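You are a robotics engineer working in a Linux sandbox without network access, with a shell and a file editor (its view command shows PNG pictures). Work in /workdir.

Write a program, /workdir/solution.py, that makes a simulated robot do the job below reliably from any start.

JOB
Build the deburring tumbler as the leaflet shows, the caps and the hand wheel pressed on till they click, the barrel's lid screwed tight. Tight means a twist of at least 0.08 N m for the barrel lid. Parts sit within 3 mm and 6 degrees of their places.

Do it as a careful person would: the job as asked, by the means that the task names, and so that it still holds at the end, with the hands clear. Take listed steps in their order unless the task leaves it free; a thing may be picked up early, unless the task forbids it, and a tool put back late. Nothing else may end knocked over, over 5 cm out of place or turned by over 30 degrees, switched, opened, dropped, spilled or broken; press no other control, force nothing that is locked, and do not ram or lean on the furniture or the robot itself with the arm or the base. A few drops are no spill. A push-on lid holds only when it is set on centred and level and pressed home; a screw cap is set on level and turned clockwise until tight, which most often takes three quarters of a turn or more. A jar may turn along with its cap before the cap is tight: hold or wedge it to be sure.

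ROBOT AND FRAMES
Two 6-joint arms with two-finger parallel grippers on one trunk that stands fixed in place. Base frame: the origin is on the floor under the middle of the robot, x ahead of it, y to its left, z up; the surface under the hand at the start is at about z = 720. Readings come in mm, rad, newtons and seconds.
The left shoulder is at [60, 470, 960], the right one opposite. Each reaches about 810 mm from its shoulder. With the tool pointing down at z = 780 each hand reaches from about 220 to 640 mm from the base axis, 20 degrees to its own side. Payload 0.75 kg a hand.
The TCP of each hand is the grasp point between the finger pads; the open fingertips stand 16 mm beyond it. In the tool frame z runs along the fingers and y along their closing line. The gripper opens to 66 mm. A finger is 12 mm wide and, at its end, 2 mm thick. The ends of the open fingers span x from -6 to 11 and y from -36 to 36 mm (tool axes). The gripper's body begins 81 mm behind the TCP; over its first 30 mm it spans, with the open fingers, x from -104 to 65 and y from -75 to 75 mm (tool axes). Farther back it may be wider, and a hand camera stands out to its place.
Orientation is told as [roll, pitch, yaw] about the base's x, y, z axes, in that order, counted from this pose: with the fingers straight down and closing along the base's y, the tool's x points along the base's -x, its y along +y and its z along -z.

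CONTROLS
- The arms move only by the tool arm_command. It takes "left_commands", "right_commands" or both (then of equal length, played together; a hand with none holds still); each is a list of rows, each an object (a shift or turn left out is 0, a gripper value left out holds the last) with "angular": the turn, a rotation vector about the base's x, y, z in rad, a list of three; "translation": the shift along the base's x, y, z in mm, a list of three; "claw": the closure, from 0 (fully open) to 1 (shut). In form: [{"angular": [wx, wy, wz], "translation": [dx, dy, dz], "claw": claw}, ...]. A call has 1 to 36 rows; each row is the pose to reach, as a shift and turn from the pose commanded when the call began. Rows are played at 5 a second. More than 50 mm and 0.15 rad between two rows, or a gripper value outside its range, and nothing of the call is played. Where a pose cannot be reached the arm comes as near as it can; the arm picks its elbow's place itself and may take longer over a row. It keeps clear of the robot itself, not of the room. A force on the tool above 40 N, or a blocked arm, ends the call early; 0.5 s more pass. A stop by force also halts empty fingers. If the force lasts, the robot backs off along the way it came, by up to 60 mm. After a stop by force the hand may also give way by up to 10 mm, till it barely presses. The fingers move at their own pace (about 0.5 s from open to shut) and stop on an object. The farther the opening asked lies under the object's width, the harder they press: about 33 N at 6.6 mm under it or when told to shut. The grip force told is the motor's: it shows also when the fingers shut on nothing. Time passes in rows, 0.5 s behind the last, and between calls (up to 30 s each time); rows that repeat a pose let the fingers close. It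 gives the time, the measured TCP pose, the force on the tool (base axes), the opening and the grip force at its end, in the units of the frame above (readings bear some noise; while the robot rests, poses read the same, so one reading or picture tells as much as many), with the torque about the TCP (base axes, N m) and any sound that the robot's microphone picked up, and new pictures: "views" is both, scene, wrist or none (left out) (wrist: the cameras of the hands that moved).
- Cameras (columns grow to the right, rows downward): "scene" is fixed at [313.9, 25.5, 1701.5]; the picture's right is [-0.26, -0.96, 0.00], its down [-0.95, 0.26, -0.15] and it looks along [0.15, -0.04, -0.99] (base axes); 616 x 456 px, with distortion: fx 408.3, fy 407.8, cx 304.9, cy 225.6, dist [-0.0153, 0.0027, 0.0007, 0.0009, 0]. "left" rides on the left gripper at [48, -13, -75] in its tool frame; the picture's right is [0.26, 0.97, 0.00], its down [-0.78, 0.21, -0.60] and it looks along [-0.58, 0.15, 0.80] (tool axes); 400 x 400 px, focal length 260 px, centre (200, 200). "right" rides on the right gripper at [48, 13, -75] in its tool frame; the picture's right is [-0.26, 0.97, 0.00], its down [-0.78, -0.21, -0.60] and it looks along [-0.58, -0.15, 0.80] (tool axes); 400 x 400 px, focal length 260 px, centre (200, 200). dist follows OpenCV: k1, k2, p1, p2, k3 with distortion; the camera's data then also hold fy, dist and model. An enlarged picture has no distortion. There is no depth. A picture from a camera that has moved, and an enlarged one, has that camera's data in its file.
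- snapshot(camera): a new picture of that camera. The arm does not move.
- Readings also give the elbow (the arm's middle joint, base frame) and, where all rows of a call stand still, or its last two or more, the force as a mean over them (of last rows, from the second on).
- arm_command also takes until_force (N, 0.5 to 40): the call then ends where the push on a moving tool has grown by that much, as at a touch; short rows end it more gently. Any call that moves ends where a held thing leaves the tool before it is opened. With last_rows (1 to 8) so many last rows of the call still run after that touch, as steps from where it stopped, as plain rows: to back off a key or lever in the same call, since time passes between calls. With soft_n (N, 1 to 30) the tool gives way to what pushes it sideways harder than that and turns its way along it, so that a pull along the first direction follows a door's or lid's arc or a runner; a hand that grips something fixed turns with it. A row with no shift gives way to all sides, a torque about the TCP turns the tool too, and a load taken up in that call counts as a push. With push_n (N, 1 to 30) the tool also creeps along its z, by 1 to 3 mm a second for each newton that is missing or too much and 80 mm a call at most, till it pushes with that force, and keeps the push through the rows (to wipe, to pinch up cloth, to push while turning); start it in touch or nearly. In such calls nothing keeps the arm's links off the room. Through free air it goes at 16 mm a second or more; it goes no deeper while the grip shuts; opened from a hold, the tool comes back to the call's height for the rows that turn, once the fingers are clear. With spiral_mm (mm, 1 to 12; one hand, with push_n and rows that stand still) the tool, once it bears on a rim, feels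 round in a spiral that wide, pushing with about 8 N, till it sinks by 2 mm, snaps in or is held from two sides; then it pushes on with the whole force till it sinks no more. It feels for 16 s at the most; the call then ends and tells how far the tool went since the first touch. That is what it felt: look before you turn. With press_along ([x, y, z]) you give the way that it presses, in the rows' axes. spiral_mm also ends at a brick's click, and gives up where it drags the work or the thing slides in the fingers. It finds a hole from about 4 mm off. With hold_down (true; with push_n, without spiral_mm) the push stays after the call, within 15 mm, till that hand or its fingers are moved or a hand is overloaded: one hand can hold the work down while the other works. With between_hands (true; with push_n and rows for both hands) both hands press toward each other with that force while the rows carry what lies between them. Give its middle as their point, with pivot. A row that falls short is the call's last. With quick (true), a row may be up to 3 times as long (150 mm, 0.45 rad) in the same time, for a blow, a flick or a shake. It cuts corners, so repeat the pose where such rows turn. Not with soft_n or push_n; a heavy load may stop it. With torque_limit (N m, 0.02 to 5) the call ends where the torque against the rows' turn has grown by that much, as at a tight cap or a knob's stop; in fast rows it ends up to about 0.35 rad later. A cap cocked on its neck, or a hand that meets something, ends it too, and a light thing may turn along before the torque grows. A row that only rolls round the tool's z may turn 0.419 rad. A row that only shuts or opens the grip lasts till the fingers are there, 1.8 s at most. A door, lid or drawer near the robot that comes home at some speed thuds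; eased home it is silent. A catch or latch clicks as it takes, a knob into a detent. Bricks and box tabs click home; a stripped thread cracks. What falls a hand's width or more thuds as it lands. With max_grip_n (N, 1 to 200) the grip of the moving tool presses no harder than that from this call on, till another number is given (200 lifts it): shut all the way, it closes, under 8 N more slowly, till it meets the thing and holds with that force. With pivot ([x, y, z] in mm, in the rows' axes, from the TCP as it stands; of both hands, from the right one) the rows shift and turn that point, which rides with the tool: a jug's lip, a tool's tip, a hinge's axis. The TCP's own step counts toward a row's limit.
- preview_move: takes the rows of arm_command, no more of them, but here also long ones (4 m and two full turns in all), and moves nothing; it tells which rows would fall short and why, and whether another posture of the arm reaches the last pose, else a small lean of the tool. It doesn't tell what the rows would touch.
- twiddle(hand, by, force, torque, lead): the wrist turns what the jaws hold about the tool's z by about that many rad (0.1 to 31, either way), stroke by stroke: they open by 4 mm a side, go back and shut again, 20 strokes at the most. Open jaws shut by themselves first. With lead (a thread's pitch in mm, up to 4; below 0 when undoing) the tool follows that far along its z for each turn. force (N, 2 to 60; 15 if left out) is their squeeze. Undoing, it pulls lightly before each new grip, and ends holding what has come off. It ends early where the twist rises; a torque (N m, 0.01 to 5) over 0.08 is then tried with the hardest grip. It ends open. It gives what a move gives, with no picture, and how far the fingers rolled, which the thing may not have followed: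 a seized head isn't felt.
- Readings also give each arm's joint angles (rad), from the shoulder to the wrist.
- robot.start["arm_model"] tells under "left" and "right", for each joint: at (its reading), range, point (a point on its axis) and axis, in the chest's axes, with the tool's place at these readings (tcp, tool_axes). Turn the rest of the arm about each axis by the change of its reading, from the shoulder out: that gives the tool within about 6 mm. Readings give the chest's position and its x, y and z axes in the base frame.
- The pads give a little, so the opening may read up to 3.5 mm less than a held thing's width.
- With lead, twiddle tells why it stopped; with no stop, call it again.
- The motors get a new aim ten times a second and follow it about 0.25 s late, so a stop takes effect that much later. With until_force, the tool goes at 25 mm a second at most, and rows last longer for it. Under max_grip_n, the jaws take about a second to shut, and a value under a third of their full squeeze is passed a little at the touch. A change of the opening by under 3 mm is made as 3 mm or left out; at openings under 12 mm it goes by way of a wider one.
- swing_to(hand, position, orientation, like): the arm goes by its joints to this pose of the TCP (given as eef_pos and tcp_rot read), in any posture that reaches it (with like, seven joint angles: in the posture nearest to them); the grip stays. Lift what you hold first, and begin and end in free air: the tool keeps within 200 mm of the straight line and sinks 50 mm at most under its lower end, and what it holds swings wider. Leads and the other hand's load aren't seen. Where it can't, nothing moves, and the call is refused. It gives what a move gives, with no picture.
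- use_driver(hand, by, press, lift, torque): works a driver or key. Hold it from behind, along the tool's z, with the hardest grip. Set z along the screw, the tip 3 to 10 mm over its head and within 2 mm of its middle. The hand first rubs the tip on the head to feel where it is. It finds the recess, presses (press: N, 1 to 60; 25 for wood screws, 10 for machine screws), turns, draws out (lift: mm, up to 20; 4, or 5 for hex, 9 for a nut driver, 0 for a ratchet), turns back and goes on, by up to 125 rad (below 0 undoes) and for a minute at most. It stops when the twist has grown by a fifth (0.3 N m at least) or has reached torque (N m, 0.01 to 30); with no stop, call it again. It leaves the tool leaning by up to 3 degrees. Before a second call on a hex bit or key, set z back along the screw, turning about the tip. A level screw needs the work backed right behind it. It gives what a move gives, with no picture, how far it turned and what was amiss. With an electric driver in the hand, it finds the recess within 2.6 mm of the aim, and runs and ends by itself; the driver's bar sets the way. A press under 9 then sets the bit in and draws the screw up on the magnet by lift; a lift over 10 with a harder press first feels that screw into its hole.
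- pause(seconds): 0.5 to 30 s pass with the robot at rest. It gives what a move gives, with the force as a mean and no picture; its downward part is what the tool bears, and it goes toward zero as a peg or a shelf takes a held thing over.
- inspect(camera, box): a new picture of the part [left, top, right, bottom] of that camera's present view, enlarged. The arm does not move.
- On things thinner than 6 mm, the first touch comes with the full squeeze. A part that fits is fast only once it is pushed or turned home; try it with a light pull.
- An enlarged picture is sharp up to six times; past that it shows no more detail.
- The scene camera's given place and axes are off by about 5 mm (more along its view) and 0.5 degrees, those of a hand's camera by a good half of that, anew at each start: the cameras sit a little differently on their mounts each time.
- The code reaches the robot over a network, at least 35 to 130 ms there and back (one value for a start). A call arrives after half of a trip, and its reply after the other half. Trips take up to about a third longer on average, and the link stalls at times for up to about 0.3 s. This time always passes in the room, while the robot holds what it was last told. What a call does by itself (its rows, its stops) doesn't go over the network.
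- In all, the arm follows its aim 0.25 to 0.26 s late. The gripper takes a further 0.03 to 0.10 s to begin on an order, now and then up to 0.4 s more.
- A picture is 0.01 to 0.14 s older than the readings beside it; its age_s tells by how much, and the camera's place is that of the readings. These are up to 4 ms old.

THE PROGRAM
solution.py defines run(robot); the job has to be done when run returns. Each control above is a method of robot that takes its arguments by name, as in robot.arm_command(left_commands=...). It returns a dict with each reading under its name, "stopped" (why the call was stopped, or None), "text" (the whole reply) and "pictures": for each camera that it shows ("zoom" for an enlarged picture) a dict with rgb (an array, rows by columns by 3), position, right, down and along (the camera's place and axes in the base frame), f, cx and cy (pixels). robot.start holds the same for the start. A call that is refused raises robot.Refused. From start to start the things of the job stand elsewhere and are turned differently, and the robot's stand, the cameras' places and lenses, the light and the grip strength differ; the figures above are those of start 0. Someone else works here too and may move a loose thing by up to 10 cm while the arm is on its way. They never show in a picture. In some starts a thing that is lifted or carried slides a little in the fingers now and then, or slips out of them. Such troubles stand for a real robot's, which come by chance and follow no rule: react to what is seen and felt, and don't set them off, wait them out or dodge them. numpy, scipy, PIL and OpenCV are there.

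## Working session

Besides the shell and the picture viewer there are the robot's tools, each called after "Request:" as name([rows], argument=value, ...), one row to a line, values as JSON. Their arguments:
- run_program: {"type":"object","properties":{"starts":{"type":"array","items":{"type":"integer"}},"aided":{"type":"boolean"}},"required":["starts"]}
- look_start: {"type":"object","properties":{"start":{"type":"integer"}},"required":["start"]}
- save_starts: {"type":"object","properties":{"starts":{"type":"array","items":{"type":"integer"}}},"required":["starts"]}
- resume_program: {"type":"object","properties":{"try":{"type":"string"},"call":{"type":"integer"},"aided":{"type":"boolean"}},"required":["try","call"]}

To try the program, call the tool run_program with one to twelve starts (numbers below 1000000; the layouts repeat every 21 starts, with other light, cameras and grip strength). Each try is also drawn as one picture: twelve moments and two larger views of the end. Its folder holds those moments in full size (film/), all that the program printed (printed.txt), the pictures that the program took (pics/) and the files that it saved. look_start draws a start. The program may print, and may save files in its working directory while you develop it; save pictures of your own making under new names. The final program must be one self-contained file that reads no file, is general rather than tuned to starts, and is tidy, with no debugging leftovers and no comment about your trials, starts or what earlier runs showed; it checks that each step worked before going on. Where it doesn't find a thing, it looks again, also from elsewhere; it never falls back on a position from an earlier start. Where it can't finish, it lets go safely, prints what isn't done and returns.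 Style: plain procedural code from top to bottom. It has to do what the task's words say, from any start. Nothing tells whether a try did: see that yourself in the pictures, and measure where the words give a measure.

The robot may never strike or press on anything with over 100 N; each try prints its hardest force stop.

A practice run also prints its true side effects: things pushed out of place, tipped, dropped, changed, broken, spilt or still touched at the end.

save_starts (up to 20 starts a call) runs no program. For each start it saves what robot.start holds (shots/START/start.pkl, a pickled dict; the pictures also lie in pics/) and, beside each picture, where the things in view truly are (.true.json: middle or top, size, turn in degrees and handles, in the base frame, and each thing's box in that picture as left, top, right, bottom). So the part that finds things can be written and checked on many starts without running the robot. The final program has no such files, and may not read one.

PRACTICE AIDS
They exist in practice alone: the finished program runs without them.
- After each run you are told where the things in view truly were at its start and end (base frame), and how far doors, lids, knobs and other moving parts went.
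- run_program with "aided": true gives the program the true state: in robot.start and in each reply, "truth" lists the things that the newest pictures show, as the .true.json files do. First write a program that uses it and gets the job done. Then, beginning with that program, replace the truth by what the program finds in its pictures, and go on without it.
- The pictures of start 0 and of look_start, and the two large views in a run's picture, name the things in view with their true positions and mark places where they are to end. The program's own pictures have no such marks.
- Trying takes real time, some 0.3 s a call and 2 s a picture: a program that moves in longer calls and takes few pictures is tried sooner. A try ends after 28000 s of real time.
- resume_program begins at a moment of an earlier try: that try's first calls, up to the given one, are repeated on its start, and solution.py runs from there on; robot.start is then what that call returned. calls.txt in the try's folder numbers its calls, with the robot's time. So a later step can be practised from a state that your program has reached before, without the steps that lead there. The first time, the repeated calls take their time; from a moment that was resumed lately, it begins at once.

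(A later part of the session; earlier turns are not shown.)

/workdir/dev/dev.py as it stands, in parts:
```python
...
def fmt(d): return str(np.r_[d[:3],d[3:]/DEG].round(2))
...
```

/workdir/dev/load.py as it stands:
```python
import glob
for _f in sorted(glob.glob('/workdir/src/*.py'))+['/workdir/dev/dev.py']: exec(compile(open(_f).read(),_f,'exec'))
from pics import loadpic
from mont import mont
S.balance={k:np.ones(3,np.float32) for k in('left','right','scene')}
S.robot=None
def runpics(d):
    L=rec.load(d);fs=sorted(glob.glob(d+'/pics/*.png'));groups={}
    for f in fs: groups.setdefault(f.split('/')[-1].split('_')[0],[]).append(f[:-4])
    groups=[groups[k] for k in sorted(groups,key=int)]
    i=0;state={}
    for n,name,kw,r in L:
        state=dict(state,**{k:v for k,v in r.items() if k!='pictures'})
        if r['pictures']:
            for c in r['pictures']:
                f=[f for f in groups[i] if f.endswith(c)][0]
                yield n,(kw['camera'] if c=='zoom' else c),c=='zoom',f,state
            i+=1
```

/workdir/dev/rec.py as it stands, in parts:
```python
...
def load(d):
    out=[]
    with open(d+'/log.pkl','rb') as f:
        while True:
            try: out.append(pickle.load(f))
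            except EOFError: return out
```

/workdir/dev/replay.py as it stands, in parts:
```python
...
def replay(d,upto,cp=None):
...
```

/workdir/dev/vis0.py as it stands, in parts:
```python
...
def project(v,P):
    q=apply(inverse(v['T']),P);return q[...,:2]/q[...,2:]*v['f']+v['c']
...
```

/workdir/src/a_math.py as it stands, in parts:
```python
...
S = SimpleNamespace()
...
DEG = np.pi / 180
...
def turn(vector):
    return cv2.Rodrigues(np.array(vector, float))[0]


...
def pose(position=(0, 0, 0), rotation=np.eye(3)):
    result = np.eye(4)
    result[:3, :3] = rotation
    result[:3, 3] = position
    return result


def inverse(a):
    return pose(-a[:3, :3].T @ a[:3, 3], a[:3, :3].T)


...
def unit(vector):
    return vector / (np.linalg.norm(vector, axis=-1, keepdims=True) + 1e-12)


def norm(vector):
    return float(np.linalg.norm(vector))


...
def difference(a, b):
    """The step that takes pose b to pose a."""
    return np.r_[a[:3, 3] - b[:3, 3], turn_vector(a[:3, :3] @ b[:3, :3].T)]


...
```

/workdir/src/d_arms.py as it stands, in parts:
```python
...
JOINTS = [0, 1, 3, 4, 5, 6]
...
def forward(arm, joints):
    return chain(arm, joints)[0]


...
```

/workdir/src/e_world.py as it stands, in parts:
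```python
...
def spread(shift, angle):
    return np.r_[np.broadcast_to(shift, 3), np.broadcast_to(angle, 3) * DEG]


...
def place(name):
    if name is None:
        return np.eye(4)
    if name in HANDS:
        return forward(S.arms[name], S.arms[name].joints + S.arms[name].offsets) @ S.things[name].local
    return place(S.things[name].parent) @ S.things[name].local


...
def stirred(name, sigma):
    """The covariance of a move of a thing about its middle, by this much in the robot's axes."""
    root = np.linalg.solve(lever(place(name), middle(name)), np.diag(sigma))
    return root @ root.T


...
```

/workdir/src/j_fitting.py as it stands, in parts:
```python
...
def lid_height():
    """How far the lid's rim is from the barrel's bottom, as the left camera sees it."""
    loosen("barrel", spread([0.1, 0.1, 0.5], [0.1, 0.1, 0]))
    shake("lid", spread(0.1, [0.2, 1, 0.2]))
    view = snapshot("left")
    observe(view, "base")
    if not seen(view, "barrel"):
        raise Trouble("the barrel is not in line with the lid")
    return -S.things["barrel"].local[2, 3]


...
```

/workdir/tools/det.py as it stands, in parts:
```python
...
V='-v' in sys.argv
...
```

```bash
cd /workdir && cat tools/ov.py | head -40; ls runs/057_start235/pics | tail -60 | head -5; grep -n "" runs/057_start235/calls.txt | sed -n 536,548p | cut -c1-200; sed -n 1,110p src/h_planning.py
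```

```text
"""montage of overlays: run:call ..."""
import sys
from PIL import Image,ImageDraw
A=[a.split(':') for a in sys.argv[1:]];k=min(len(A),3) if len(A)!=4 else 2;w=1400//k if k>1 else 900;w=min(w,640) if k>1 else w
ims=[Image.open(f'/workdir/runs/{d}/o{int(n):04d}.jpg').convert('RGB') for d,n in A]
W=Image.new('RGB',(k*w,w*((len(A)+k-1)//k)))
for i,im in enumerate(ims):
    im=im.resize((w,int(w*im.height/im.width)));ImageDraw.Draw(im).text((4,4),':'.join(A[i]),fill='yellow');W.paste(im,(i%k*w,i//k*w))
W.save('/workdir/v/a.jpg',quality=88)
625_left.json
625_left.png
626_zoom.json
626_zoom.png
631_left.json
536:536 696.9 s arm_command
537:537 696.9 s snapshot
538:538 704.2 s arm_command
539:539 708.9 s arm_command
540:540 708.9 s snapshot
541:541 709.1 s inspect
542:542 710.0 s arm_command
543:543 711.1 s arm_command
544:544 712.7 s arm_command
545:545 712.8 s snapshot
546:546 714.5 s arm_command
547:547 715.7 s arm_command
548:548 720.3 s arm_command

# ---------------------------------------------------------------- choosing a grip

PAD = np.array([3.9, 0.0, 10.0])
LYING = pose(rotation=np.c_[Z, -Y, X])
SLANT = 20 * DEG
AXIS = 77.8
BARREL = pose([43.3, 0, AXIS], turn(-Y * np.pi / 2))
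LID_HOME = 86.0


def kind(name):
    return name.split()[0]


def grips(height, azimuth, tilts, width, frame=np.eye(4), cost=0.0, short=0.0, skews=(0,)):
    """Ways to hold a part, the best first: the tool's pose in the part's frame.

    The pads are at the given height, short of the part's axis by so much.  With a skew the hand comes in askew,
    and the part turns to face the fingers as they close.
    """
    result = []
    for skew in skews:
        for tilt in tilts:
            rotation = aimed(azimuth * DEG, tilt * DEG)
            tool = pose(Z * height - turn(Z * azimuth * DEG) @ X * short - rotation @ PAD, rotation)
            result.append(SimpleNamespace(
                tool=inverse(frame) @ tool, approach=inverse(frame) @ pose(rotation=turn(Z * skew * DEG)) @ tool,
                width=width, opening=min(66, width + 14 + abs(skew) / 3),
                cost=cost + abs(tilt - tilts[0]) / 60 + abs(skew) / 8))
    return result


ROLLERS = ("drive", "idle")
ROUND = ("wheel", "barrel", "lid")
ROLLER_GRIPS = grips(0, 180, (15, 10, 5, 25, 35, 40, 45), 18, LYING) + grips(0, 0, (0, 10, -10), 18, LYING, 1) \
    + grips(0, 180, (25, 15, 35), 18, LYING, 1.5, short=18)
FITTING_GRIPS = {
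    "pan": grips(18.5, 180, (10, 0, 20), 57),
    "block": grips(33, 180, (25, 20, 30), 24),
    "drive": ROLLER_GRIPS,
    "idle": ROLLER_GRIPS,
    "cap": grips(9.5, 180, (20, 15, 10, 25), 30),
    "wheel": grips(13, 180, (-25, -20, -30, -15, -35), 40),
    "barrel": grips(66, 180, (78, 74, 82, 86), 56),
    "lid": grips(9, 180, (70, 66, 74), 33, short=0.5)}
MOVING_GRIPS = {
    "pan": grips(18.5, 180, (10, 0, 20, 30, 40), 57),
    "block": grips(36, 180, (20, 10, 0, 30, 40, 50), 24) + grips(27, 90, (20, 10, 0, 30, 40, 50), 16)
    + grips(40, 180, (50, 58), 24, cost=1.5, short=3, skews=(0, 12, -12, 24, -24))
    + grips(29, 90, (48, 55), 16, cost=1.5, short=5, skews=(0, 12, -12, 24, -24)),
    "cap": grips(9.5, 180, (10, 0, 20, 30, 40), 30) + grips(9.5, 90, (10, 0, 20, 30, 40), 22),
    "wheel": grips(13, 180, (10, 0, 20, 30, 40), 40),
    "barrel": grips(70, 180, (40, 30, 20, 50, 60, 65), 56) + grips(76, 180, (65, 60, 70), 56, cost=1.5, short=4)
    + grips(78, 180, (65, 70), 56, cost=3, short=10),
    "lid": grips(9, 180, (10, 0, 20, 30, 40), 33)}


# The ways a part can lie, the one in which it is taken for fitting first.
UPRIGHT, ON_SIDE, ON_EDGE, OVERTURNED = np.eye(3), LYING[:3, :3], turn(Z * np.pi / 2) @ turn(X * np.pi / 2), turn(Y * np.pi)
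RESTS = {"block": [UPRIGHT, ON_SIDE, ON_EDGE, OVERTURNED], "cap": [UPRIGHT, ON_SIDE, ON_EDGE, OVERTURNED],
         "wheel": [UPRIGHT, ON_SIDE, OVERTURNED], "lid": [UPRIGHT, ON_SIDE], "barrel": [UPRIGHT, ON_SIDE],
         "pan": [UPRIGHT], "drive": [ON_SIDE], "idle": [ON_SIDE]}
# The lines along which a part can be gripped from all round: height on its axis, azimuth of the hand, width.
SPANS = {"pan": [(10, 180, 57)], "block": [(23, 180, 24), (21, 90, 16)], "cap": [(6.5, 180, 30), (9, 90, 22)],
         "wheel": [(12, 180, 40)], "lid": [(7, 180, 33)], "barrel": [(48, 180, 56)], "drive": [(0, 180, 18)],
         "idle": [(0, 180, 18)]}


def resting(part, rotation):
    """The pose of a part that lies with these axes on the level z = 0, around the origin."""
    shape = SHAPES[part]
    centre = rotation @ shape.middle
    return pose([-centre[0], -centre[1], -(np.vstack(shape.bodies) @ rotation[2]).min()], rotation)


def turning_grips(name):
    """Ways to hold a part that has fallen, or is to be turned over."""
    result, shape = [], S.things[name].shape
    for height, azimuth, width in SPANS[kind(name)]:
        for tilt in range(-180, 180, 15):
            for short in (0, 2.5, 5):
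                grip = grips(height, azimuth, (tilt,), width, cost=short / 4)[0]
                grip.tool = grip.approach = backed(grip.tool, short)
                if gap_to(apply(inverse(grip.tool), cloud(shape)), [(HAND, np.eye(4), HAND.middle)]) > 5:
                    result.append(grip)
    return result


def symmetries(hand, name, frame, rolls):
    """Turns about its axis that leave a part as it is, each with its cost.

    A round part is taken facing the arm if it stands, and from above or with one of the rolls if it lies.
    """
    if kind(name) in ROUND and abs(frame[2, 2]) > 0.7:
        facing = (bearing(hand, frame[:3, 3]) - heading(-frame[:3, 0])) * np.sign(frame[2, 2])
        options = [(turn(Z * (facing + step * 15 * DEG)), 0) for step in range(-6, 7)]
    elif kind(name) in ROUND + ROLLERS:
        options = [(turn(Z * (roll + half) * DEG) @ turn(X * flip), abs(roll) / 15)
                   for roll in rolls for half in (0, 180) for flip in ((0, np.pi) if name == "idle" else (0,))]
    else:
        options = [(np.eye(3), 0), (turn(Z * np.pi), 0)]
    return [(pose(rotation=rotation), cost) for rotation, cost in options]


def backed(tool, distance):
    return shifted(tool, -tool[:3, 2] * distance)


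def strain(hand, tool):
```

```bash
cd /workdir && python3 tools/ov.py 057_start235:540 057_start235:545 057_start235:561 057_start235:580; ls runs/057_start235/ | grep cp_ | tail
```

```text
cp_08cap_367.pkl
cp_09cap_411.pkl
cp_10cap_450.pkl
cp_11wheel_487.pkl
cp_12barrel_537.pkl
cp_12barrel_554.pkl
cp_12barrel_573.pkl
cp_12barrel_592.pkl
cp_12barrel_611.pkl
cp_12barrel_633.pkl
```

View /workdir/v/a.jpg

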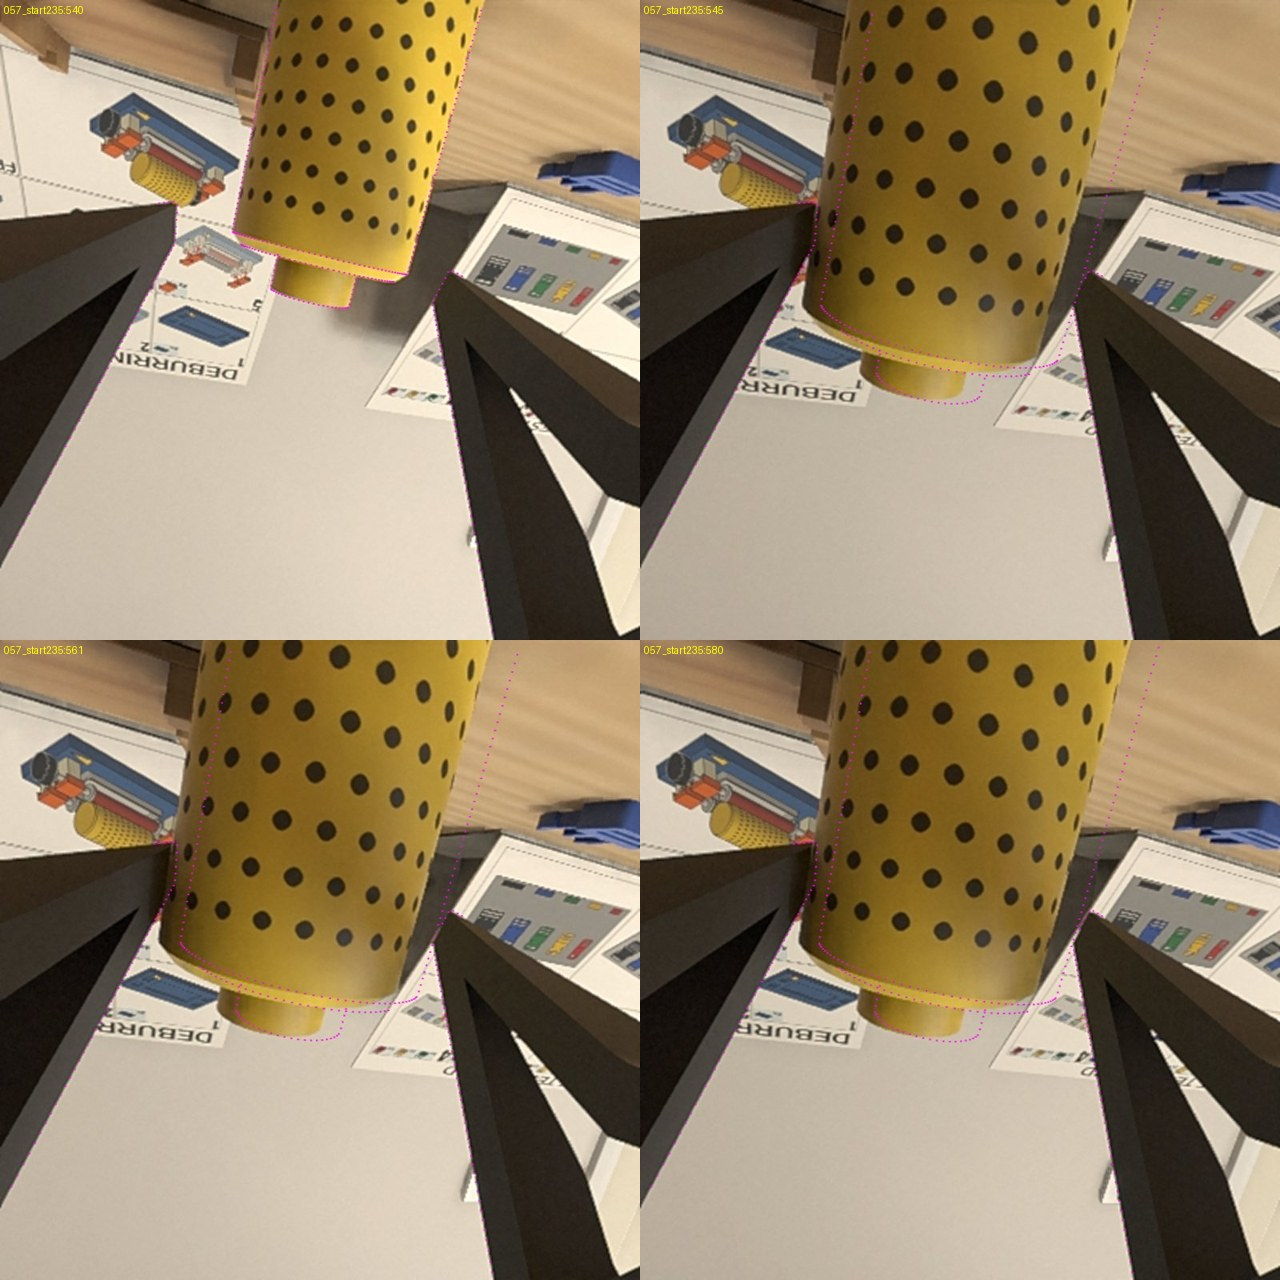

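```bash
cd /workdir && sed -n 1,133p src/e_world.py && sed -n 155,229p src/e_world.py
```

```text
# ---------------------------------------------------------------- what is where
# Each thing has a pose relative to its parent: the table, the base, or a hand.  One Kalman filter holds
# the errors of all these poses (in each thing's own axes) and the offsets of the arms' joints.  The scene
# camera counts as part of the table, so that what it shows is only as sure to the arms as its own place.

def spread(shift, angle):
    return np.r_[np.broadcast_to(shift, 3), np.broadcast_to(angle, 3) * DEG]


def new_slot(sigma):
    start = len(S.covariance)
    S.covariance = np.pad(S.covariance, (0, 6))
    S.covariance[start:, start:] = np.diag(np.square(sigma))
    return slice(start, start + 6)


def settle(name, parent, local, sigma, shape=None):
    """Takes a thing to be at this pose in its parent, whatever was known before."""
    if name not in S.things:
        S.things[name] = SimpleNamespace(slot=new_slot(sigma), shape=shape)
    thing = S.things[name]
    thing.parent, thing.local = parent, local
    S.covariance[thing.slot], S.covariance[:, thing.slot] = 0, 0
    loosen(name, sigma)


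def loosen(name, sigma):
    slot = S.things[name].slot
    S.covariance[slot, slot] += np.diag(np.square(sigma))


def place(name):
    if name is None:
        return np.eye(4)
    if name in HANDS:
        return forward(S.arms[name], S.arms[name].joints + S.arms[name].offsets) @ S.things[name].local
    return place(S.things[name].parent) @ S.things[name].local


def middle(name):
    return apply(place(name), S.things[name].shape.middle)


def lever(frame, pivot):
    """Takes a step in a frame's own axes to a step about the pivot, in base axes."""
    rotation = frame[:3, :3]
    return np.block([[rotation, np.cross(rotation.T, pivot - frame[:3, 3]).T], [np.zeros((3, 3)), rotation]])


def sensitivity(name, pivot):
    """How a thing moves with each of the filter's unknowns."""
    result = np.zeros((6, len(S.covariance)))
    while name is not None:
        result[:, S.things[name].slot] = lever(place(name), pivot)
        if name in HANDS:
            arm = S.arms[name]
            result[:, arm.slot] = jacobian(arm, arm.joints + arm.offsets, pivot)
        name = S.things[name].parent
    return result


def relative(name, other):
    pivot = place(name)[:3, 3]
    return sensitivity(name, pivot) - sensitivity(other, pivot)


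def learn(slope, evidence, pull):
    """Takes in a measurement of slope @ unknowns, given as an information matrix and vector."""
    cross = S.covariance @ slope.T
    gain = cross @ np.linalg.inv(np.eye(len(slope)) + evidence @ slope @ cross)
    change = gain @ pull
    S.covariance = S.covariance - gain @ evidence @ cross.T
    S.covariance = (S.covariance + S.covariance.T) / 2
    for thing in S.things.values():
        step = change[thing.slot]
        thing.local = thing.local @ pose(step[:3], turn(step[3:]))
    for arm in S.arms.values():
        arm.offsets = arm.offsets + change[arm.slot]


def rewrite(name, rows):
    """Makes a thing's errors the given combination of the present unknowns."""
    change = np.eye(len(S.covariance))
    change[S.things[name].slot] = rows
    S.covariance = change @ S.covariance @ change.T


def adopt(name, parent):
    """From now on the thing moves with this parent."""
    now, thing = place(name), S.things[name]
    rewrite(name, np.linalg.solve(lever(now, now[:3, 3]), relative(name, parent)))
    thing.parent, thing.local = parent, inverse(place(parent)) @ now


def relabel(name, change):
    """Gives a thing other axes, as its symmetry allows."""
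    thing = S.things[name]
    rows = np.zeros((6, len(S.covariance)))
    rows[:, thing.slot] = np.linalg.inv(lever(change, np.zeros(3)))
    rewrite(name, rows)
    thing.local = thing.local @ change


def take_readings(reply):
    S.sounds += "".join(text for text in reply["text"].splitlines() if text.startswith("heard"))
    S.readings.update({key: value for key, value in reply.items() if key != "pictures"})
    for hand in HANDS:
        if hand + "_eef_pos" not in reply:
            continue
        arm, thing = S.arms[hand], S.things[hand]
        told = pose(reply[hand + "_eef_pos"], Rotation.from_euler("xyz", reply[hand + "_tcp_rot"]).as_matrix() @ FLIP)
        joints = np.array(reply[hand + "_joint angles"])[JOINTS]
        joints = refine(arm, told, joints, joints[3])
        kept = np.exp(-norm(joints - arm.joints) / 0.6)
        arm.joints, arm.told = joints, told
        rewrite(hand, np.eye(len(S.covariance))[thing.slot] * kept)
        loosen(hand, FLEX * np.sqrt(1 - kept ** 2))
        thing.local = nudged(np.eye(4), difference(thing.local, np.eye(4)) * kept)
        if reply[hand + "_grip_width"] != arm.width:
            arm.width = reply[hand + "_grip_width"]
            S.things[hand + " fingers"].shape = finger_shape(arm.width)
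    return reply


def clicked():
    """Whether a part was heard to click home, and not to come off again."""
    return S.sounds.rfind("snap") > S.sounds.rfind("pop")


FLEX = spread(0.7, 0.25)


TABLE = 720.0


# ---------------------------------------------------------------- looking

def snapshot(camera):
    return make_view(take_readings(S.robot.snapshot(camera=camera))["pictures"][camera], camera)


def close_up(camera, points, border=8.0):
    """An enlarged picture that holds the points, with a border in mm."""
    lens = S.lenses[camera]
    lens.place = place(camera + " camera")
    pixels = project(lens, points)
    size = np.array(lens.image.shape[1::-1], float)
    extent = np.ptp(pixels, axis=0) + 2 * border * lens.focal / norm(np.mean(points, 0) - lens.place[:3, 3])
    box = size * np.clip((extent / size).max(), 1 / 6, 1)
    low = np.clip((pixels.min(0) + pixels.max(0) - box) / 2, 0, size - box)
    reply = S.robot.inspect(camera=camera, box=[int(value) for value in np.r_[low, low + box]])
    return make_view(reply["pictures"]["zoom"], camera)


def in_the_way(view, name):
    """The other things that may hide part of this one."""
    eye, target, own = view.place[:3, 3], middle(name), S.things[name].shape.radius
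    result = []
    for other, thing in S.things.items():
        if thing.shape and other not in (name, view.camera):
            along = np.clip((middle(other) - eye) @ unit(target - eye), 0, norm(target - eye))
            if norm(middle(other) - eye - along * unit(target - eye)) < own + thing.shape.radius:
                result.append((thing.shape, place(other)))
    return result


def observe(view, name, least=0.4, upsets=(np.zeros((6, 6)),)):
    """Fits a thing in a picture and learns from it.  Gives the share of its edges found, None if out of sight.

    The upsets are covariances of how the thing may have moved since it was last seen, the likeliest first.
    """
    view.place = place(view.camera + " camera")
    thing, now, slope = S.things[name], place(name), relative(name, view.camera + " camera")
    ray = middle(name) - view.place[:3, 3]
    errors = np.c_[np.diag(spread(0.08, 0.06 + 3 / thing.shape.radius)), np.r_[ray * 0.12 / thing.shape.radius, 0, 0, 0]]
    errors = lever(pose(middle(name)), now[:3, 3]) @ errors
    floor, own, blockers = errors @ errors.T, lever(now, now[:3, 3]), in_the_way(view, name)
    fits = []
    for rank, upset in enumerate(upsets):
        prior = slope @ S.covariance @ slope.T + floor + own @ upset @ own.T
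        step, evidence, share, length = match(view, thing.shape, now, prior, blockers)
        if length >= 15:
            fits.append((share - 0.06 * rank, share, step, evidence, prior, upset))
        elif rank == 0:
            return None
        if share > 0.88:
            break
    _, share, step, evidence, prior, upset = max(fits, key=lambda fit: fit[0])
    if share >= least:
        S.covariance[thing.slot, thing.slot] += upset
        soften = np.linalg.inv(np.eye(6) + evidence @ floor)
        learn(slope, soften @ evidence, soften @ (evidence + np.linalg.inv(prior)) @ step)
    return share


def seen(view, name, least=0.45, upsets=(np.zeros((6, 6)),)):
    return (observe(view, name, least, upsets) or 0) >= least


def stirred(name, sigma):
    """The covariance of a move of a thing about its middle, by this much in the robot's axes."""
    root = np.linalg.solve(lever(place(name), middle(name)), np.diag(sigma))
    return root @ root.T


def stir(name, sigma):
    S.covariance[S.things[name].slot, S.things[name].slot] += stirred(name, sigma)
```

```bash
cd /workdir && cat exp/full.py | head -50; ls dev exp tools; ls runs/057_start235 | grep -v "^o0\|^cp_"; cat tools/innov.py | head -40
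```

```text
_run=run
_do_step=do_step
def do_step(todo):
    checkpoint(f"{[s is todo for s in STEPS].index(True):02d}{todo.part}_{S.robot.n}");_do_step(todo)
def run(robot):
    import traceback
    try: _run(rec.Rec(robot))
    except Exception: say(traceback.format_exc());raise
    say('END',time.process_time())
dev:
__pycache__
dev.py
fake.py
fake0.py
kin.py
lib0.py
load.py
pics.py
rec.py
replay.py
vis0.py

exp:
common.py
d1.py
e1.py
e10.py
e11.py
e12.py
e13.py
e2.py
e3.py
e4.py
e5.py
e6.py
e7.py
e8.py
e9.py
full.py
rep.py
repcap.py
res.py

tools:
armdata.py
armfit.py
basefit.py
build.py
calib0.py
calib1.py
cams.py
caps.py
capstat.py
colstat.py
det.py
dims.py
ed.py
fails.py
feas.py
feas2.py
findall.py
fing.py
fing2.py
hand.py
innov.py
lay.py
lint.py
log.sh
mont.py
mount.py
mount2.py
mount3.py
moved.py
ov.py
pandata.py
rect.py
rect2.py
res.sh
seat.py
sinks.py
slack2.py
slack3.py
slides.py
stiff.py
stub.py
sum.sh
sys2.py
sys3.py
sys4.py
sys5.py
sys6.py
sys7.py
sysid.py
t1.py
t2.py
t3.py
t4.py
tr.py
calls.txt
dev.txt
film
film.png
log.pkl
pics
printed.txt
solution.py
"""replays runs to a call; prints the hands' innovations.  usage: upto run..."""
import sys,os
exec(open('/workdir/dev/replay.py').read())
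if os.environ.get('OLD'):
    for f in ('e_world','i_handling','k_finding'): exec(open(f'/workdir/bak/src_2200/{f}.py').read())
    _observe=observe
if os.environ.get('X'): exec(os.environ['X'])
def observe(view,name,*a,**k):
    c=view.camera+' camera';rel=inverse(place(c))@place(name)
    sh=_observe(view,name,*a,**k)
    if view.camera!='scene' and 'fingers' not in name and not carrier(name): D.append((S.robot.n,view.camera[0],name,sh or 0,norm(difference(place(name),place(c)@rel)[:3])))
    return sh
for d in sys.argv[2:]:
    D=[]
    try: replay('/workdir/runs/'+d,int(sys.argv[1]))
    except Exception as e: print('ended',repr(e))
    print(d,'base',fmt(difference(place('base'),BT)),'R',S.arms['right'].offsets/DEG,'L',S.arms['left'].offsets/DEG)
    print('   ',' '.join(f'{n}{h}:{nm[:2]} {s:.2f}/{e:.1f}' for n,h,nm,s,e in D))
```

```bash
cd /workdir && cat dev/replay.py | head -50; python3 - <<'EOF'
import pickle,numpy as np
np.set_printoptions(precision=3,suppress=True,linewidth=170)
L=pickle.load(open('/workdir/runs/057_start235/log.pkl','rb'))
print(type(L),len(L)); e=L[540]; print(type(e), [type(x) for x in e] if not isinstance(e,dict) else list(e))
EOF
```

```text
"""replays a recorded run with its own replies"""
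exec(open('/workdir/dev/load.py').read())
class Stop(Exception): pass
class Replay:
    class Refused(Exception): pass
    def __init__(s,d,upto=10**9,hook=None):
        s.L=rec.load(d);s.upto=upto;s.n=0;s.P={}
        for n,c,z,f,st in runpics(d): s.P.setdefault(n,{})['zoom' if z else c]=f
        s.byn={n:(name,kw,q) for n,name,kw,q in s.L};s.start=s.reply(0)
    def reply(s,n): return dict(s.byn[n][2],pictures={c:loadpic(f) for c,f in s.P.get(n,{}).items()})
    def __getattr__(s,name):
        def call(**kw):
            if s.n>=s.upto or s.n+1 not in s.byn: raise Stop()
            mv=('arm_command','swing_to')
            if name in mv and s.byn[s.n+1][0] not in mv: return dict(s.last,pictures={})
            s.n+=1
            while s.byn[s.n][0]!=name and name not in mv:
                if s.byn[s.n][0] in mv: take_readings(s.byn[s.n][2])
                s.n+=1
            if s.byn[s.n][0] in mv: s.last=s.byn[s.n][2]
            return s.reply(s.n)
        return call
def replay(d,upto,cp=None):
    import io;global LOG
    r=Replay(d,upto);old=LOG;LOG=io.StringIO()
    try:
        if cp:
            restore(r,f'{d}/{cp}')
            for todo in steps_left(): do_step(todo)
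        else: run(r)
    except Stop: pass
    LOG=old;return r
def truth_of(r,n,what):
    return [t for t in r.byn[n][2].get('truth') or [] if t['name']==what]
<class 'tuple'> 4Traceback (most recent call last):
  File "<stdin>", line 4, in <module>
IndexError: tuple index out of range
```

```bash
cd /workdir && cat > /tmp/j.py <<'EOF'
exec(open('/workdir/dev/replay.py').read())
np.set_printoptions(precision=2,suppress=True,linewidth=190)
L=rec.load('/workdir/runs/057_start235')
for n,name,kw,q in L:
    if 538<=n<=547 or 555<=n<=562:
        if 'left_joint angles' in q: print(n,name,np.array(q['left_joint angles'])[JOINTS]/DEG,np.array(q['left_eef_pos']),np.array(q['left_contact_force']),q['left_wrist_torque'],q['left_grip_width'],[t.get('middle') for t in q.get('truth') or [] if t['name']=='tumbler barrel'])
EOF
python3 /tmp/j.py
```

```text
538 arm_command [  5.79 -13.92 124.39   5.33  71.1    8.42] [318.1 426.  961.2] [ 4.1 -0.7 -0.7] [0.02, -0.1, -0.04] 28.1 [None]
539 arm_command [ 36.78  54.49  73.68   4.58 -11.17   0.29] [616.8  58.1 809.6] [-8.7  6.9  3.3] [0.14, 0.13, -0.04] 66.0 [None]
542 arm_command [ 36.78  54.6   73.51   5.1  -11.17  -0.11] [617.7  57.8 810.1] [-8.   6.4  4.3] [0.09, 0.06, 0.0] 66.0 [None]
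543 arm_command [36.38 57.01 69.21  4.81 -9.28  0.17] [628.1  54.  805.5] [-10.8   7.5   4.4] [-0.08, -0.17, -0.02] 66.0 [None]
544 arm_command [36.5  63.6  57.98  5.39 -4.98 -0.4 ] [647.4  37.7 793.3] [-12.9   6.8   5.5] [-0.17, -0.14, 0.04] 66.0 [None]
546 arm_command [ 36.33  54.6   73.51   5.79 -11.29  -1.09] [621.1  62.3 810.4] [12.5 -8.2 -7.1] [0.12, 0.12, -0.01] 66.0 [None]
547 arm_command [ 36.33  54.6   73.51   6.99 -11.52  -2.29] [621.6  63.  810.8] [-3.5  4.  -1. ] [-0.07, -0.15, -0.05] 66.0 [None]
555 arm_command [ 36.73  54.6   73.28   2.92 -11.17   1.89] [617.9  57.  811.2] [-9.   6.   4.9] [0.08, 0.06, -0.04] 66.0 [None]
558 arm_command [ 36.73  54.72  73.22   5.79 -11.12  -0.69] [619.5  58.4 811.1] [-6.6  6.5  4.4] [0.08, 0.09, -0.03] 66.0 [None]
559 arm_command [36.21 57.01 68.98  4.93 -9.   -0.11] [629.8  55.5 806. ] [-10.1   7.3   4.6] [0.09, 0.0, -0.05] 66.0 [None]
560 arm_command [36.33 63.71 57.41  6.3  -4.3  -1.38] [649.1  38.6 794.2] [-12.2   7.3   5.1] [-0.07, -0.15, 0.01] 66.0 [None]
562 arm_command [ 36.21  54.49  73.4    4.53 -11.12   0.11] [621.8  62.6 811.8] [11.3 -8.5 -6.4] [0.05, 0.21, 0.01] 66.0 [None]
```

```bash
cd /workdir && cat > /tmp/j.py <<'EOF'
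exec(open('/workdir/dev/replay.py').read())
np.set_printoptions(precision=2,suppress=True,linewidth=190)
d='/workdir/runs/057_start235'
_snap=snapshot;V={}
def snapshot(c):
    v=_snap(c);V[S.robot.n]=v;return v
_obs=observe
def observe(view,name,*a,**k):
    if name=='barrel' and S.robot.n==545:
        view.place=place('left camera');print('hand',place('left'));print('barrel',place('barrel'),'offsets',S.arms['left'].offsets/DEG)
        rel=inverse(place('left'))@place('barrel')
        print('rel',rel)
        sh=_obs(view,name,0.3,[stirred(name,spread(s,s)) for s in (3,6)]);print(sh)
        print(place('barrel'));print('rel',inverse(place('left'))@place('barrel'))
        raise Stop
    return _obs(view,name,*a,**k)
replay(d,546,'cp_12barrel_537.pkl')
a,b=V[540],V[545]
import cv2
g=[cv2.cvtColor((np.clip(v.image/v.image.max(),0,1)*255).astype(np.uint8),cv2.COLOR_RGB2GRAY) for v in (a,b)]
s=cv2.SIFT_create();k0,d0=s.detectAndCompute(g[0],None);k1,d1=s.detectAndCompute(g[1],None)
M=[m for m,n in cv2.BFMatcher().knnMatch(d0,d1,k=2) if m.distance<.7*n.distance]
for m in M:
    p,q=np.array(k0[m.queryIdx].pt),np.array(k1[m.trainIdx].pt)
    if norm(p-q)<2: continue
    ray=a.place[:3,:3]@np.r_[(p-200)/a.focal,1];P=a.place[:3,3]+unit(ray)*430
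    print(p,q,q-project(b,P[None])[0])
EOF
python3 /tmp/j.py 2>&1 | head -70
```

```text
hand [[ -0.33   0.63   0.71 629.72]
 [  0.27   0.78  -0.57   8.42]
 [ -0.91   0.    -0.42 795.7 ]
 [  0.     0.     0.     1.  ]]
barrel [[ -0.78  -0.63  -0.   636.31]
 [  0.63  -0.78   0.     3.45]
 [ -0.    -0.     1.   719.31]
 [  0.     0.     0.     1.  ]] offsets [ 2.51  0.68 -0.8  -5.31 -1.64  0.14]
rel [[ 0.42  0.   -0.91 65.85]
 [ 0.   -1.    0.    0.19]
 [-0.91 -0.   -0.42 39.58]
 [ 0.    0.    0.    1.  ]]
0.882994060455636
[[ -0.77  -0.63   0.01 633.92]
 [  0.63  -0.77   0.01  -1.36]
 [  0.01   0.01   1.   719.91]
 [  0.     0.     0.     1.  ]]
rel [[ 0.41 -0.01 -0.91 64.79]
 [ 0.   -1.    0.02 -5.19]
 [-0.91 -0.01 -0.41 40.37]
 [ 0.    0.    0.    1.  ]]
[36.96 46.21] [337.51 115.28] [322.79  68.31]
[57.57 80.44] [19.57 85.68] [-19.65   0.8 ]
[57.57 80.44] [19.57 85.68] [-19.65   0.8 ]
[63.68 84.66] [27.18 90.58] [-19.08   1.09]
[63.88 54.82] [30.82 56.93] [-14.98   0.37]
[63.88 54.82] [30.82 56.93] [-14.98   0.37]
[64.69 91.94] [28.86 98.49] [-18.68   1.01]
[65.12 77.01] [28.25 81.53] [-19.46   0.47]
[65.12 77.01] [28.25 81.53] [-19.46   0.47]
[66.48 69.59] [28.66 73.13] [-20.43   0.25]
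[66.89 42.  ] [16.22 37.97] [-32.67  -4.37]
[68.82 83.78] [33.17 89.36] [-18.87   0.87]
[ 70.95 226.27] [ 61.64 244.45] [6.01 0.3 ]
[71.76 97.49] [ 37.87 104.46] [-17.76   0.96]
[71.76 97.49] [ 37.87 104.46] [-17.76   0.96]
[ 75.33 225.29] [ 85.2  244.51] [24.67  1.58]
[75.95 97.92] [ 42.87 105.07] [-17.48   1.11]
[75.95 97.92] [ 42.87 105.07] [-17.48   1.11]
[77.41 93.04] [44.42 99.48] [-17.49   0.89]
[78.13 75.59] [43.16 79.65] [-19.24   0.19]
[80.45 81.57] [46.16 86.46] [-18.97   0.44]
[80.45 81.57] [46.16 86.46] [-18.97   0.44]
[ 80.46 222.45] [ 85.2  244.51] [18.94  4.84]
[ 80.46 222.45] [ 85.2  244.51] [18.94  4.84]
[ 82.69 203.93] [370.   341.19] [301.21 121.84]
[ 82.83 228.42] [ 75.33 245.66] [ 6.44 -0.49]
[83.17 63.94] [47.88 66.52] [-19.96  -0.11]
[83.28 59.45] [47.42 61.43] [-20.45  -0.25]
[86.77 94.55] [ 54.66 101.37] [-17.78   1.18]
[88.39 87.3 ] [56.16 93.09] [-17.98   0.83]
[90.56 79.93] [58.2  84.55] [-18.25   0.37]
[90.99 72.99] [58.34 76.92] [-18.47   0.36]
[ 95.02 225.63] [ 75.66 241.07] [-6.76 -1.69]
[95.36 90.18] [64.79 96.14] [-17.21   0.76]
[103.47 226.88] [ 85.23 241.89] [-6.54 -2.03]
[115.32  76.52] [376.6 364.7] [272.56 284.29]
[116.69 192.4 ] [ 96.94 206.03] [-9.46 -0.08]
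[116.69 192.4 ] [ 96.94 206.03] [-9.46 -0.08]
[117.29 226.61] [100.26 241.65] [-6.73 -1.67]
[119.84 101.56] [ 93.7  108.43] [-15.67   0.75]
[143.37 233.69] [129.24 247.68] [-6.26 -2.94]
[150.02 227.72] [136.15 241.31] [-6.63 -2.71]
[153.4  208.41] [346.55 181.58] [200.05 -41.42]
[156.57 121.07] [129.66  77.33] [-20.22 -51.4 ]
[164.73  81.1 ] [129.66  77.33] [-28.97  -8.13]
[165.45 101.92] [132.45 108.1 ] [-27.06   0.07]
[175.89  81.38] [147.26  78.36] [-23.6   -7.44]
[175.89  81.38] [147.26  78.36] [-23.6   -7.44]
[185.28 165.1 ] [154.81 225.55] [-26.36  49.42]
```

```bash
cd /workdir && cat >> /tmp/j.py <<'EOF'
print('-----')
from scipy.optimize import least_squares
P=[];Q=[]
for m in M:
    p,q=np.array(k0[m.queryIdx].pt),np.array(k1[m.trainIdx].pt)
    if norm(p-q)<2 or norm(p-q)>60: continue
    if 145<p[0]<300 and p[1]<195: continue
    P.append(p);Q.append(q)
P,Q=np.array(P),np.array(Q);print(len(P),(P[:,0]>200).sum())
rays=unit(np.c_[(P-200)/a.focal,np.ones(len(P))]@a.place[:3,:3].T)
hand=place('left');b0=b.place.copy()
def res(x):
    b.place=pose(hand[:3,3]+x[:3],turn(x[3:6]*DEG))@pose(-hand[:3,3])@b0
    pts=a.place[:3,3]+rays*x[6:,None]
    side=x[:3]@hand[:3,1]
    return np.r_[(project(b,pts)-Q).ravel(),(side-7.4)*2,x[:3]@hand[:3,0],x[:3]@hand[:3,2],(x[6:]-400)/150]
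r=least_squares(res,np.r_[np.zeros(6),np.full(len(P),400.)],loss='soft_l1',f_scale=.5)
print(r.x[:3]@hand[:3,:3],r.x[3:6],'tool axes',r.x[3:6]@hand[:3,:3],np.median(abs(r.fun)))
print(np.c_[P,r.x[6:]][::4])
EOF
python3 /tmp/j.py 2>&1 | sed -n '/-----/,$p'
```

```text
-----
68 29
[ 4.36  5.03 -0.33] [ 1.25 -2.54  2.29] tool axes [-3.16 -1.18  1.37] 0.22613434385101527
[[  57.57   80.44  418.48]
 [  63.88   54.82  572.69]
 [  66.48   69.59  411.19]
 [  71.76   97.49  413.5 ]
 [  75.95   97.92  410.18]
 [  80.45   81.57  403.9 ]
 [  83.17   63.94  405.28]
 [  90.56   79.93  402.89]
 [ 103.47  226.88  463.95]
 [ 119.84  101.56  378.82]
 [ 245.21  243.87  395.36]
 [ 258.61  245.49  395.4 ]
 [ 310.21  117.92  304.85]
 [ 321.08  144.87  314.45]
 [ 352.45  113.29  267.62]
 [ 360.6   106.3   265.27]
 [ 380.04  384.43 1247.57]]
```

```bash
cd /workdir && cat > /tmp/j2.py <<'EOF'
exec(open('/workdir/dev/replay.py').read())
np.set_printoptions(precision=2,suppress=True,linewidth=190)
d='/workdir/runs/057_start235'
_snap=snapshot;V={}
def snapshot(c):
    v=_snap(c);arm=S.arms['left'];V[S.robot.n]=(arm.told.copy(),place('left'),v.place.copy())
    print(S.robot.n,c,'joints',arm.joints/DEG,'raw',np.array(S.readings['left_joint angles'])/DEG,'off',arm.offsets/DEG,'fk miss',fmt(difference(forward(arm,arm.joints),arm.told)),'rot',S.readings['left_tcp_rot'])
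    return v
replay(d,546,'cp_12barrel_537.pkl')
for i in range(3): print(fmt(difference(V[545][i],V[540][i])))
EOF
python3 /tmp/j2.py 2>&1 | tail; sed -n 40,88p src/d_arms.py; cat runs/057_start235/pics/54[05]_left.json
```

```text
    plan = fetch(todo.hand, fallen or names, place("base") @ (todo.goal if todo.coming is None else todo.coming))
  File "/workdir/src/i_handling.py", line 175, in fetch
    take(plan)
    ~~~~^^^^^^
  File "/workdir/src/i_handling.py", line 72, in take
    plan.origin = grasp(plan.name, plan.hand, plan.grip)
                  ~~~~~^^^^^^^^^^^^^^^^^^^^^^^^^^^^^^^^^
  File "/workdir/src/i_handling.py", line 58, in grasp
    raise Trouble(f"the {name} is not between the fingers")
Trouble: the barrel is not between the fingers

def refine(arm, target, joints, roll=None):
    """The joints near the given ones that bring the tool to the target.

    Where the wrist is nearly straight, the forearm stays near the given roll and the tool's axes give way.
    """
    weights = np.array([1, 1, 1, 30, 30, 30])
    keep = np.diag([0, 0, 0, 0 if roll is None else 3.0, 0, 0])
    for _ in range(12):
        slope = jacobian(arm, joints) * weights[:, None]
        miss = difference(target, forward(arm, joints)) * weights
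        step = np.linalg.solve(slope.T @ slope + keep + 0.1 * np.eye(6), slope.T @ miss + keep @ ((roll or 0) - joints))
        joints = joints + step * min(1.0, 0.4 / (abs(step).max() + 1e-9))
        if abs(step).max() < 2e-5:
            break
    return joints


def posture(arm, target, near, reach, margin):
    """Joints that bring the tool to the target with the elbow up, or None."""
    way = apply(target, arm.wrist) - arm.shoulder
    span, flat, upper, lower = norm(way), norm(way[:2]), norm(arm.upper), norm(arm.lower)
    if not 200 < span < min(reach, upper + lower):
        return None
    rise = np.arctan2(way[2], flat) + np.arccos((upper ** 2 + span ** 2 - lower ** 2) / (2 * upper * span))
    fall = np.arctan2(way[2] - upper * np.sin(rise), flat - upper * np.cos(rise))
    ahead = np.cross(arm.axes[1], Z)
    second = np.arctan2(arm.upper[2], arm.upper @ ahead) - rise
    third = wrap(np.arctan2(arm.lower[2], arm.lower @ ahead) - fall - second)
    joints = np.array([wrap(heading(way) - heading(ahead)) * arm.axes[0, 2], second, third, 0, 0, 0])
    tool, axes, _ = chain(arm, joints)
    frame = np.c_[axes[3], axes[4], np.cross(axes[3], axes[4])]
    m = frame.T @ target[:3, :3] @ tool[:3, :3].T @ frame
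    roll, bend, spin = np.arctan2(m[1, 0], -m[2, 0]), np.arccos(np.clip(m[0, 0], -1, 1)), np.arctan2(m[0, 1], m[0, 2])
    if abs(wrap(roll - near[3])) > np.pi / 2:
        roll, bend, spin = wrap(roll + np.pi), -bend, wrap(spin + np.pi)
    joints[3:] = roll, bend, spin
    if np.any(joints - arm.offsets < arm.limits[:, 0] + margin) or np.any(joints - arm.offsets > arm.limits[:, 1] - margin):
        return None
    return joints


def aimed(azimuth, tilt, spin=0.0):
    """The tool's axes: fingers down, swung outward by tilt, facing along azimuth, spun about the fingers."""
    return turn(Z * azimuth) @ turn(-Y * tilt) @ FLIP @ turn(Z * spin)


def bearing(hand, point):
    return heading(point - S.arms[hand].shoulder)cat: 'runs/057_start235/pics/54[05]_left.json': No such file or directory
```

```bash
cd /workdir && sed -i 's/^replay(d,546/replay(d,545/' /tmp/j2.py && sed -i 's/^for i in range(3)/for i in range(3 if 545 in V else 0)/' /tmp/j2.py && sed -i 's/^replay(d,545.*/try: replay(d,546,"cp_12barrel_537.pkl")\nexcept Trouble: pass/' /tmp/j2.py && python3 /tmp/j2.py 2>&1 | tail -8; ls runs/057_start235/pics | grep -i "^54"; python3 - <<'EOF'
import json
for n in (540,545):
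    import glob
    for f in glob.glob(f'/workdir/runs/057_start235/pics/*{n}*.json'): print(f,open(f).read()[:600])
EOF
```

```text
540 left joints [ 36.76  54.52  73.62   4.81 -11.14   0.07] raw [ 36.78  54.49   0.    73.68   4.58 -11.17   0.29] off [ 2.45  0.72 -0.86 -5.17 -1.67 -0.12] fk miss [ 0.  0. -0. -0.  0. -0.] rot [-0.148, -1.094, -0.457]
545 left joints [36.49 63.65 57.88  5.83 -4.87 -0.83] raw [36.5  63.6   0.   57.98  5.39 -4.98 -0.4 ] off [ 2.51  0.68 -0.8  -5.31 -1.65  0.14] fk miss [ 0.    0.   -0.   -0.01  0.   -0.02] rot [-0.164, -1.099, -0.443]
[ 30.6  -20.4  -16.3   -0.5   -0.08  -0.01]
[ 29.49 -20.43 -16.76  -0.36  -0.1    0.39]
[ 30.6  -20.3  -17.1   -0.48  -0.06   0.01]
543_right.json
543_right.png
546_right.json
546_right.png
548_right.json
548_right.png
```

```bash
cd /workdir && python3 - <<'EOF'
import re,glob,sys,numpy as np
sys.path.insert(0,'/workdir/dev');import rec
np.set_printoptions(precision=1,suppress=True,linewidth=190)
num=lambda s:np.array([float(x) for x in re.findall(r'-?\d+\.?\d*(?:e-?\d+)?',s)])
for f in sorted(glob.glob('/workdir/runs/05[5-7]*/dev.txt')):
    L=open(f).read().splitlines();R=None
    for i,l in enumerate(L):
        if '==== take barrel' in l and 'left' in l:
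            obs=[x for x in L[i+1:i+6] if 'obs left' in x and ' barrel ' in x][:2]
            if R is None: R={n:q for n,name,kw,q in rec.load(f[:-8])}
            out=[]
            for o in obs:
                n=int(num(o)[0]);v=num(o.split('barrel')[1]);q=R[n]
                j=np.degrees(q['left_joint angles'])[[0,1,3,4,5,6]]
                out.append(f"{v[0]:.2f} {v[1:3]} j{j[3:]}")
            print(f.split('/')[-2],*out,sep=' | ')
EOF
```

```text
Traceback (most recent call last):
  File "<stdin>", line 14, in <module>
KeyError: 'left_joint angles'
```

```bash
cd /workdir && cat > /tmp/j3.py <<'EOF'
import re,glob,sys,numpy as np
sys.path.insert(0,'/workdir/dev');import rec
np.set_printoptions(precision=1,suppress=True,linewidth=190)
num=lambda s:np.array([float(x) for x in re.findall(r'-?\d+\.?\d*(?:e-?\d+)?',s)])
for f in sorted(glob.glob('/workdir/runs/05[4-7]*/dev.txt')):
    L=open(f).read().splitlines();R=None
    for i,l in enumerate(L):
        if '==== take barrel' in l and 'left' in l:
            obs=[x for x in L[i+1:i+6] if 'obs left' in x and ' barrel ' in x][:2]
            if R is None: R={n:q for n,name,kw,q in rec.load(f[:-8])}
            out=[]
            for o in obs:
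                n=int(num(o)[0]);v=num(o.split('barrel')[1])
                while 'left_joint angles' not in R[n]: n-=1
                j=np.degrees(R[n]['left_joint angles'])[[0,1,3,4,5,6]]
                out.append(f"{v[0]:.2f} {v[1:3]} j{j[2:]}")
            print(f.split('/')[-2],*out,sep=' | ')
EOF
python3 /tmp/j3.py
```

```text
054_start207 | 0.85 [0.2 1.8] j[70.7  0.7 -1.3 -1. ] | 0.95 [ 0.6 -0.1] j[55.1  3.3  4.5 -3.5]
054_start210 | 0.89 [-1.1 -0.2] j[ 66.9   0.5 -10.   -1.8] | 0.93 [0.8 0.7] j[48.5  6.2 -2.6 -7.2]
054_start211 | 0.82 [0.1 2.2] j[70.6 -0.8 -3.2  2.8] | 0.91 [-0.4 -0.3] j[55.6 -2.8  2.1  4.9]
054_start214 | 0.84 [2.1 2. ] j[ 74.1   4.2 -11.1   0.6] | 0.23 [-0.  0.] j[58.2  5.7 -4.9 -0.6]
054_start214 | 0.77 [0.9 0.1] j[71.5  1.1 -2.8  3.7] | 0.87 [ 1.2 -1.2] j[54.4  2.5  3.8  2.5]
054_start215 | 0.91 [-2.  -1.7] j[67.2 -3.8 -8.5 -0.3] | 0.93 [ 0.4 -1.5] j[50.4 -5.5 -1.8  1.8]
055_start205 | 0.74 [ 0.2 -0.6] j[68.2 -1.1 10.6 -0.8] | 0.83 [-0.9  0.2] j[53.6 -2.5 15.2  0.5]
055_start206 | 0.89 [-0.9  2.5] j[ 75.4  -0.9 -15.6   3.1] | 0.87 [-0.1  0.1] j[ 61.8  -2.9 -10.4   4.6]
055_start218 | 0.34 [ 0. -0.] j[74.   1.6 -4.8 -2.3]
055_start219 | 0.84 [-0.  -0.6] j[75.3  4.4 -7.9  1.8] | 0.88 [-0.3 -0.4] j[61.4  4.2 -2.2  1.9]
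055_start220 | 0.90 [2.1 2.1] j[ 74.1   0.8 -10.1   4.1] | 0.90 [ 0.9 -2.9] j[57.9 12.9 -3.3 -7.9]
056_start223 | 0.93 [-0.6  0.1] j[66.1 -1.5 -7.5  2.1] | 0.90 [-0.6 -1.2] j[48.   4.6  0.3 -3.3]
056_start226 | 0.80 [ 0.6 -0.4] j[67.8 -1.8 10.8 -0.1] | 0.86 [-0.4  0.6] j[53.3 -1.9 15.7 -0.1]
056_start227 | 0.83 [-1.1  0.3] j[73.  -1.4 -7.6  3.5] | 0.87 [0.5 0.3] j[58.5 -7.  -2.4  8.9]
056_start228 | 0.85 [0.2 2.2] j[70.6 -0.8 -1.4  0.3] | 0.91 [0.8 0.4] j[55.5 -3.5  4.3  3.2]
056_start231 | 0.93 [-0.9  0.1] j[66.3 -3.1 -9.6  2. ] | 0.90 [1.6 1.4] j[47.9 -9.2 -1.7  8.1]
056_start232 | 0.85 [0.3 1.9] j[70.8 -2.6 -3.4  4.5] | 0.90 [-0.8 -0.7] j[55.2 -5.3  2.8  7.7]
057_start235 | 0.88 [3.3 3.7] j[ 73.7   4.6 -11.2   0.3] | 0.26 [ 0. -0.] j[58.   5.4 -5.  -0.4]
057_start235 | 0.88 [2.2 1.8] j[ 73.3   2.9 -11.2   1.9] | 0.18 [ 0. -0.] j[57.4  6.3 -4.3 -1.4]
057_start235 | 0.89 [1.3 2.5] j[ 73.4   2.7 -11.2   1.9] | 0.21 [ 0. -0.] j[57.1  6.1 -3.9 -1.2]
057_start235 | 0.88 [1.9 2.4] j[ 72.7   2.  -10.8   2.7] | 0.22 [ 0. -0.] j[56.2  2.8 -3.5  2.1]
057_start235 | 0.91 [1.1 1.7] j[ 72.8   4.1 -10.9   0.5] | 0.25 [ 0. -0.] j[56.8  1.5 -4.1  3.3]
057_start235 | 0.90 [1.4 1.7] j[ 72.3   4.2 -10.8   0.5] | 0.23 [ 0. -0.] j[56.  -3.1 -3.9  7.9]
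057_start236 | 0.92 [-0.6  0.2] j[66.8 -4.1 -7.8  0.7] | 0.92 [-2.2 -0.6] j[ 48.9 -13.9  -0.1  10.2]
057_start239 | 0.85 [0.7 1. ] j[ 77.5   0.9 -14.   -1.3] | 0.88 [-0.4 -0.3] j[62.   0.1 -8.  -0.6]
057_start240 | 0.83 [-0.2 -0.6] j[75.6  3.  -7.5  2.9] | 0.86 [-0.4 -0.5] j[61.3  7.8 -2.4 -1.7]
057_start241 | 0.86 [ 0.7 -0.8] j[71.  -2.3 -1.1  7.1] | 0.94 [1.3 1.2] j[54.4 -3.8  5.2  8.8]
057_start243 | 0.92 [-1.8  0. ] j[ 65.3  -2.7 -10.4   1.4] | 0.90 [0.8 0.8] j[ 47.1 -10.3  -2.6   8.7]
057_start244 | 0.94 [-0.6  0.9] j[66.1  0.5 -7.3  0.1] | 0.90 [-1.3 -2.1] j[48.2 -0.5  0.2  1.6]
057_start246 | 0.91 [-1.4 -0.9] j[ 69.9   0.3 -12.3   3.2] | 0.90 [-0.3  0.1] j[53.5 -0.1 -5.9  3.6]
```

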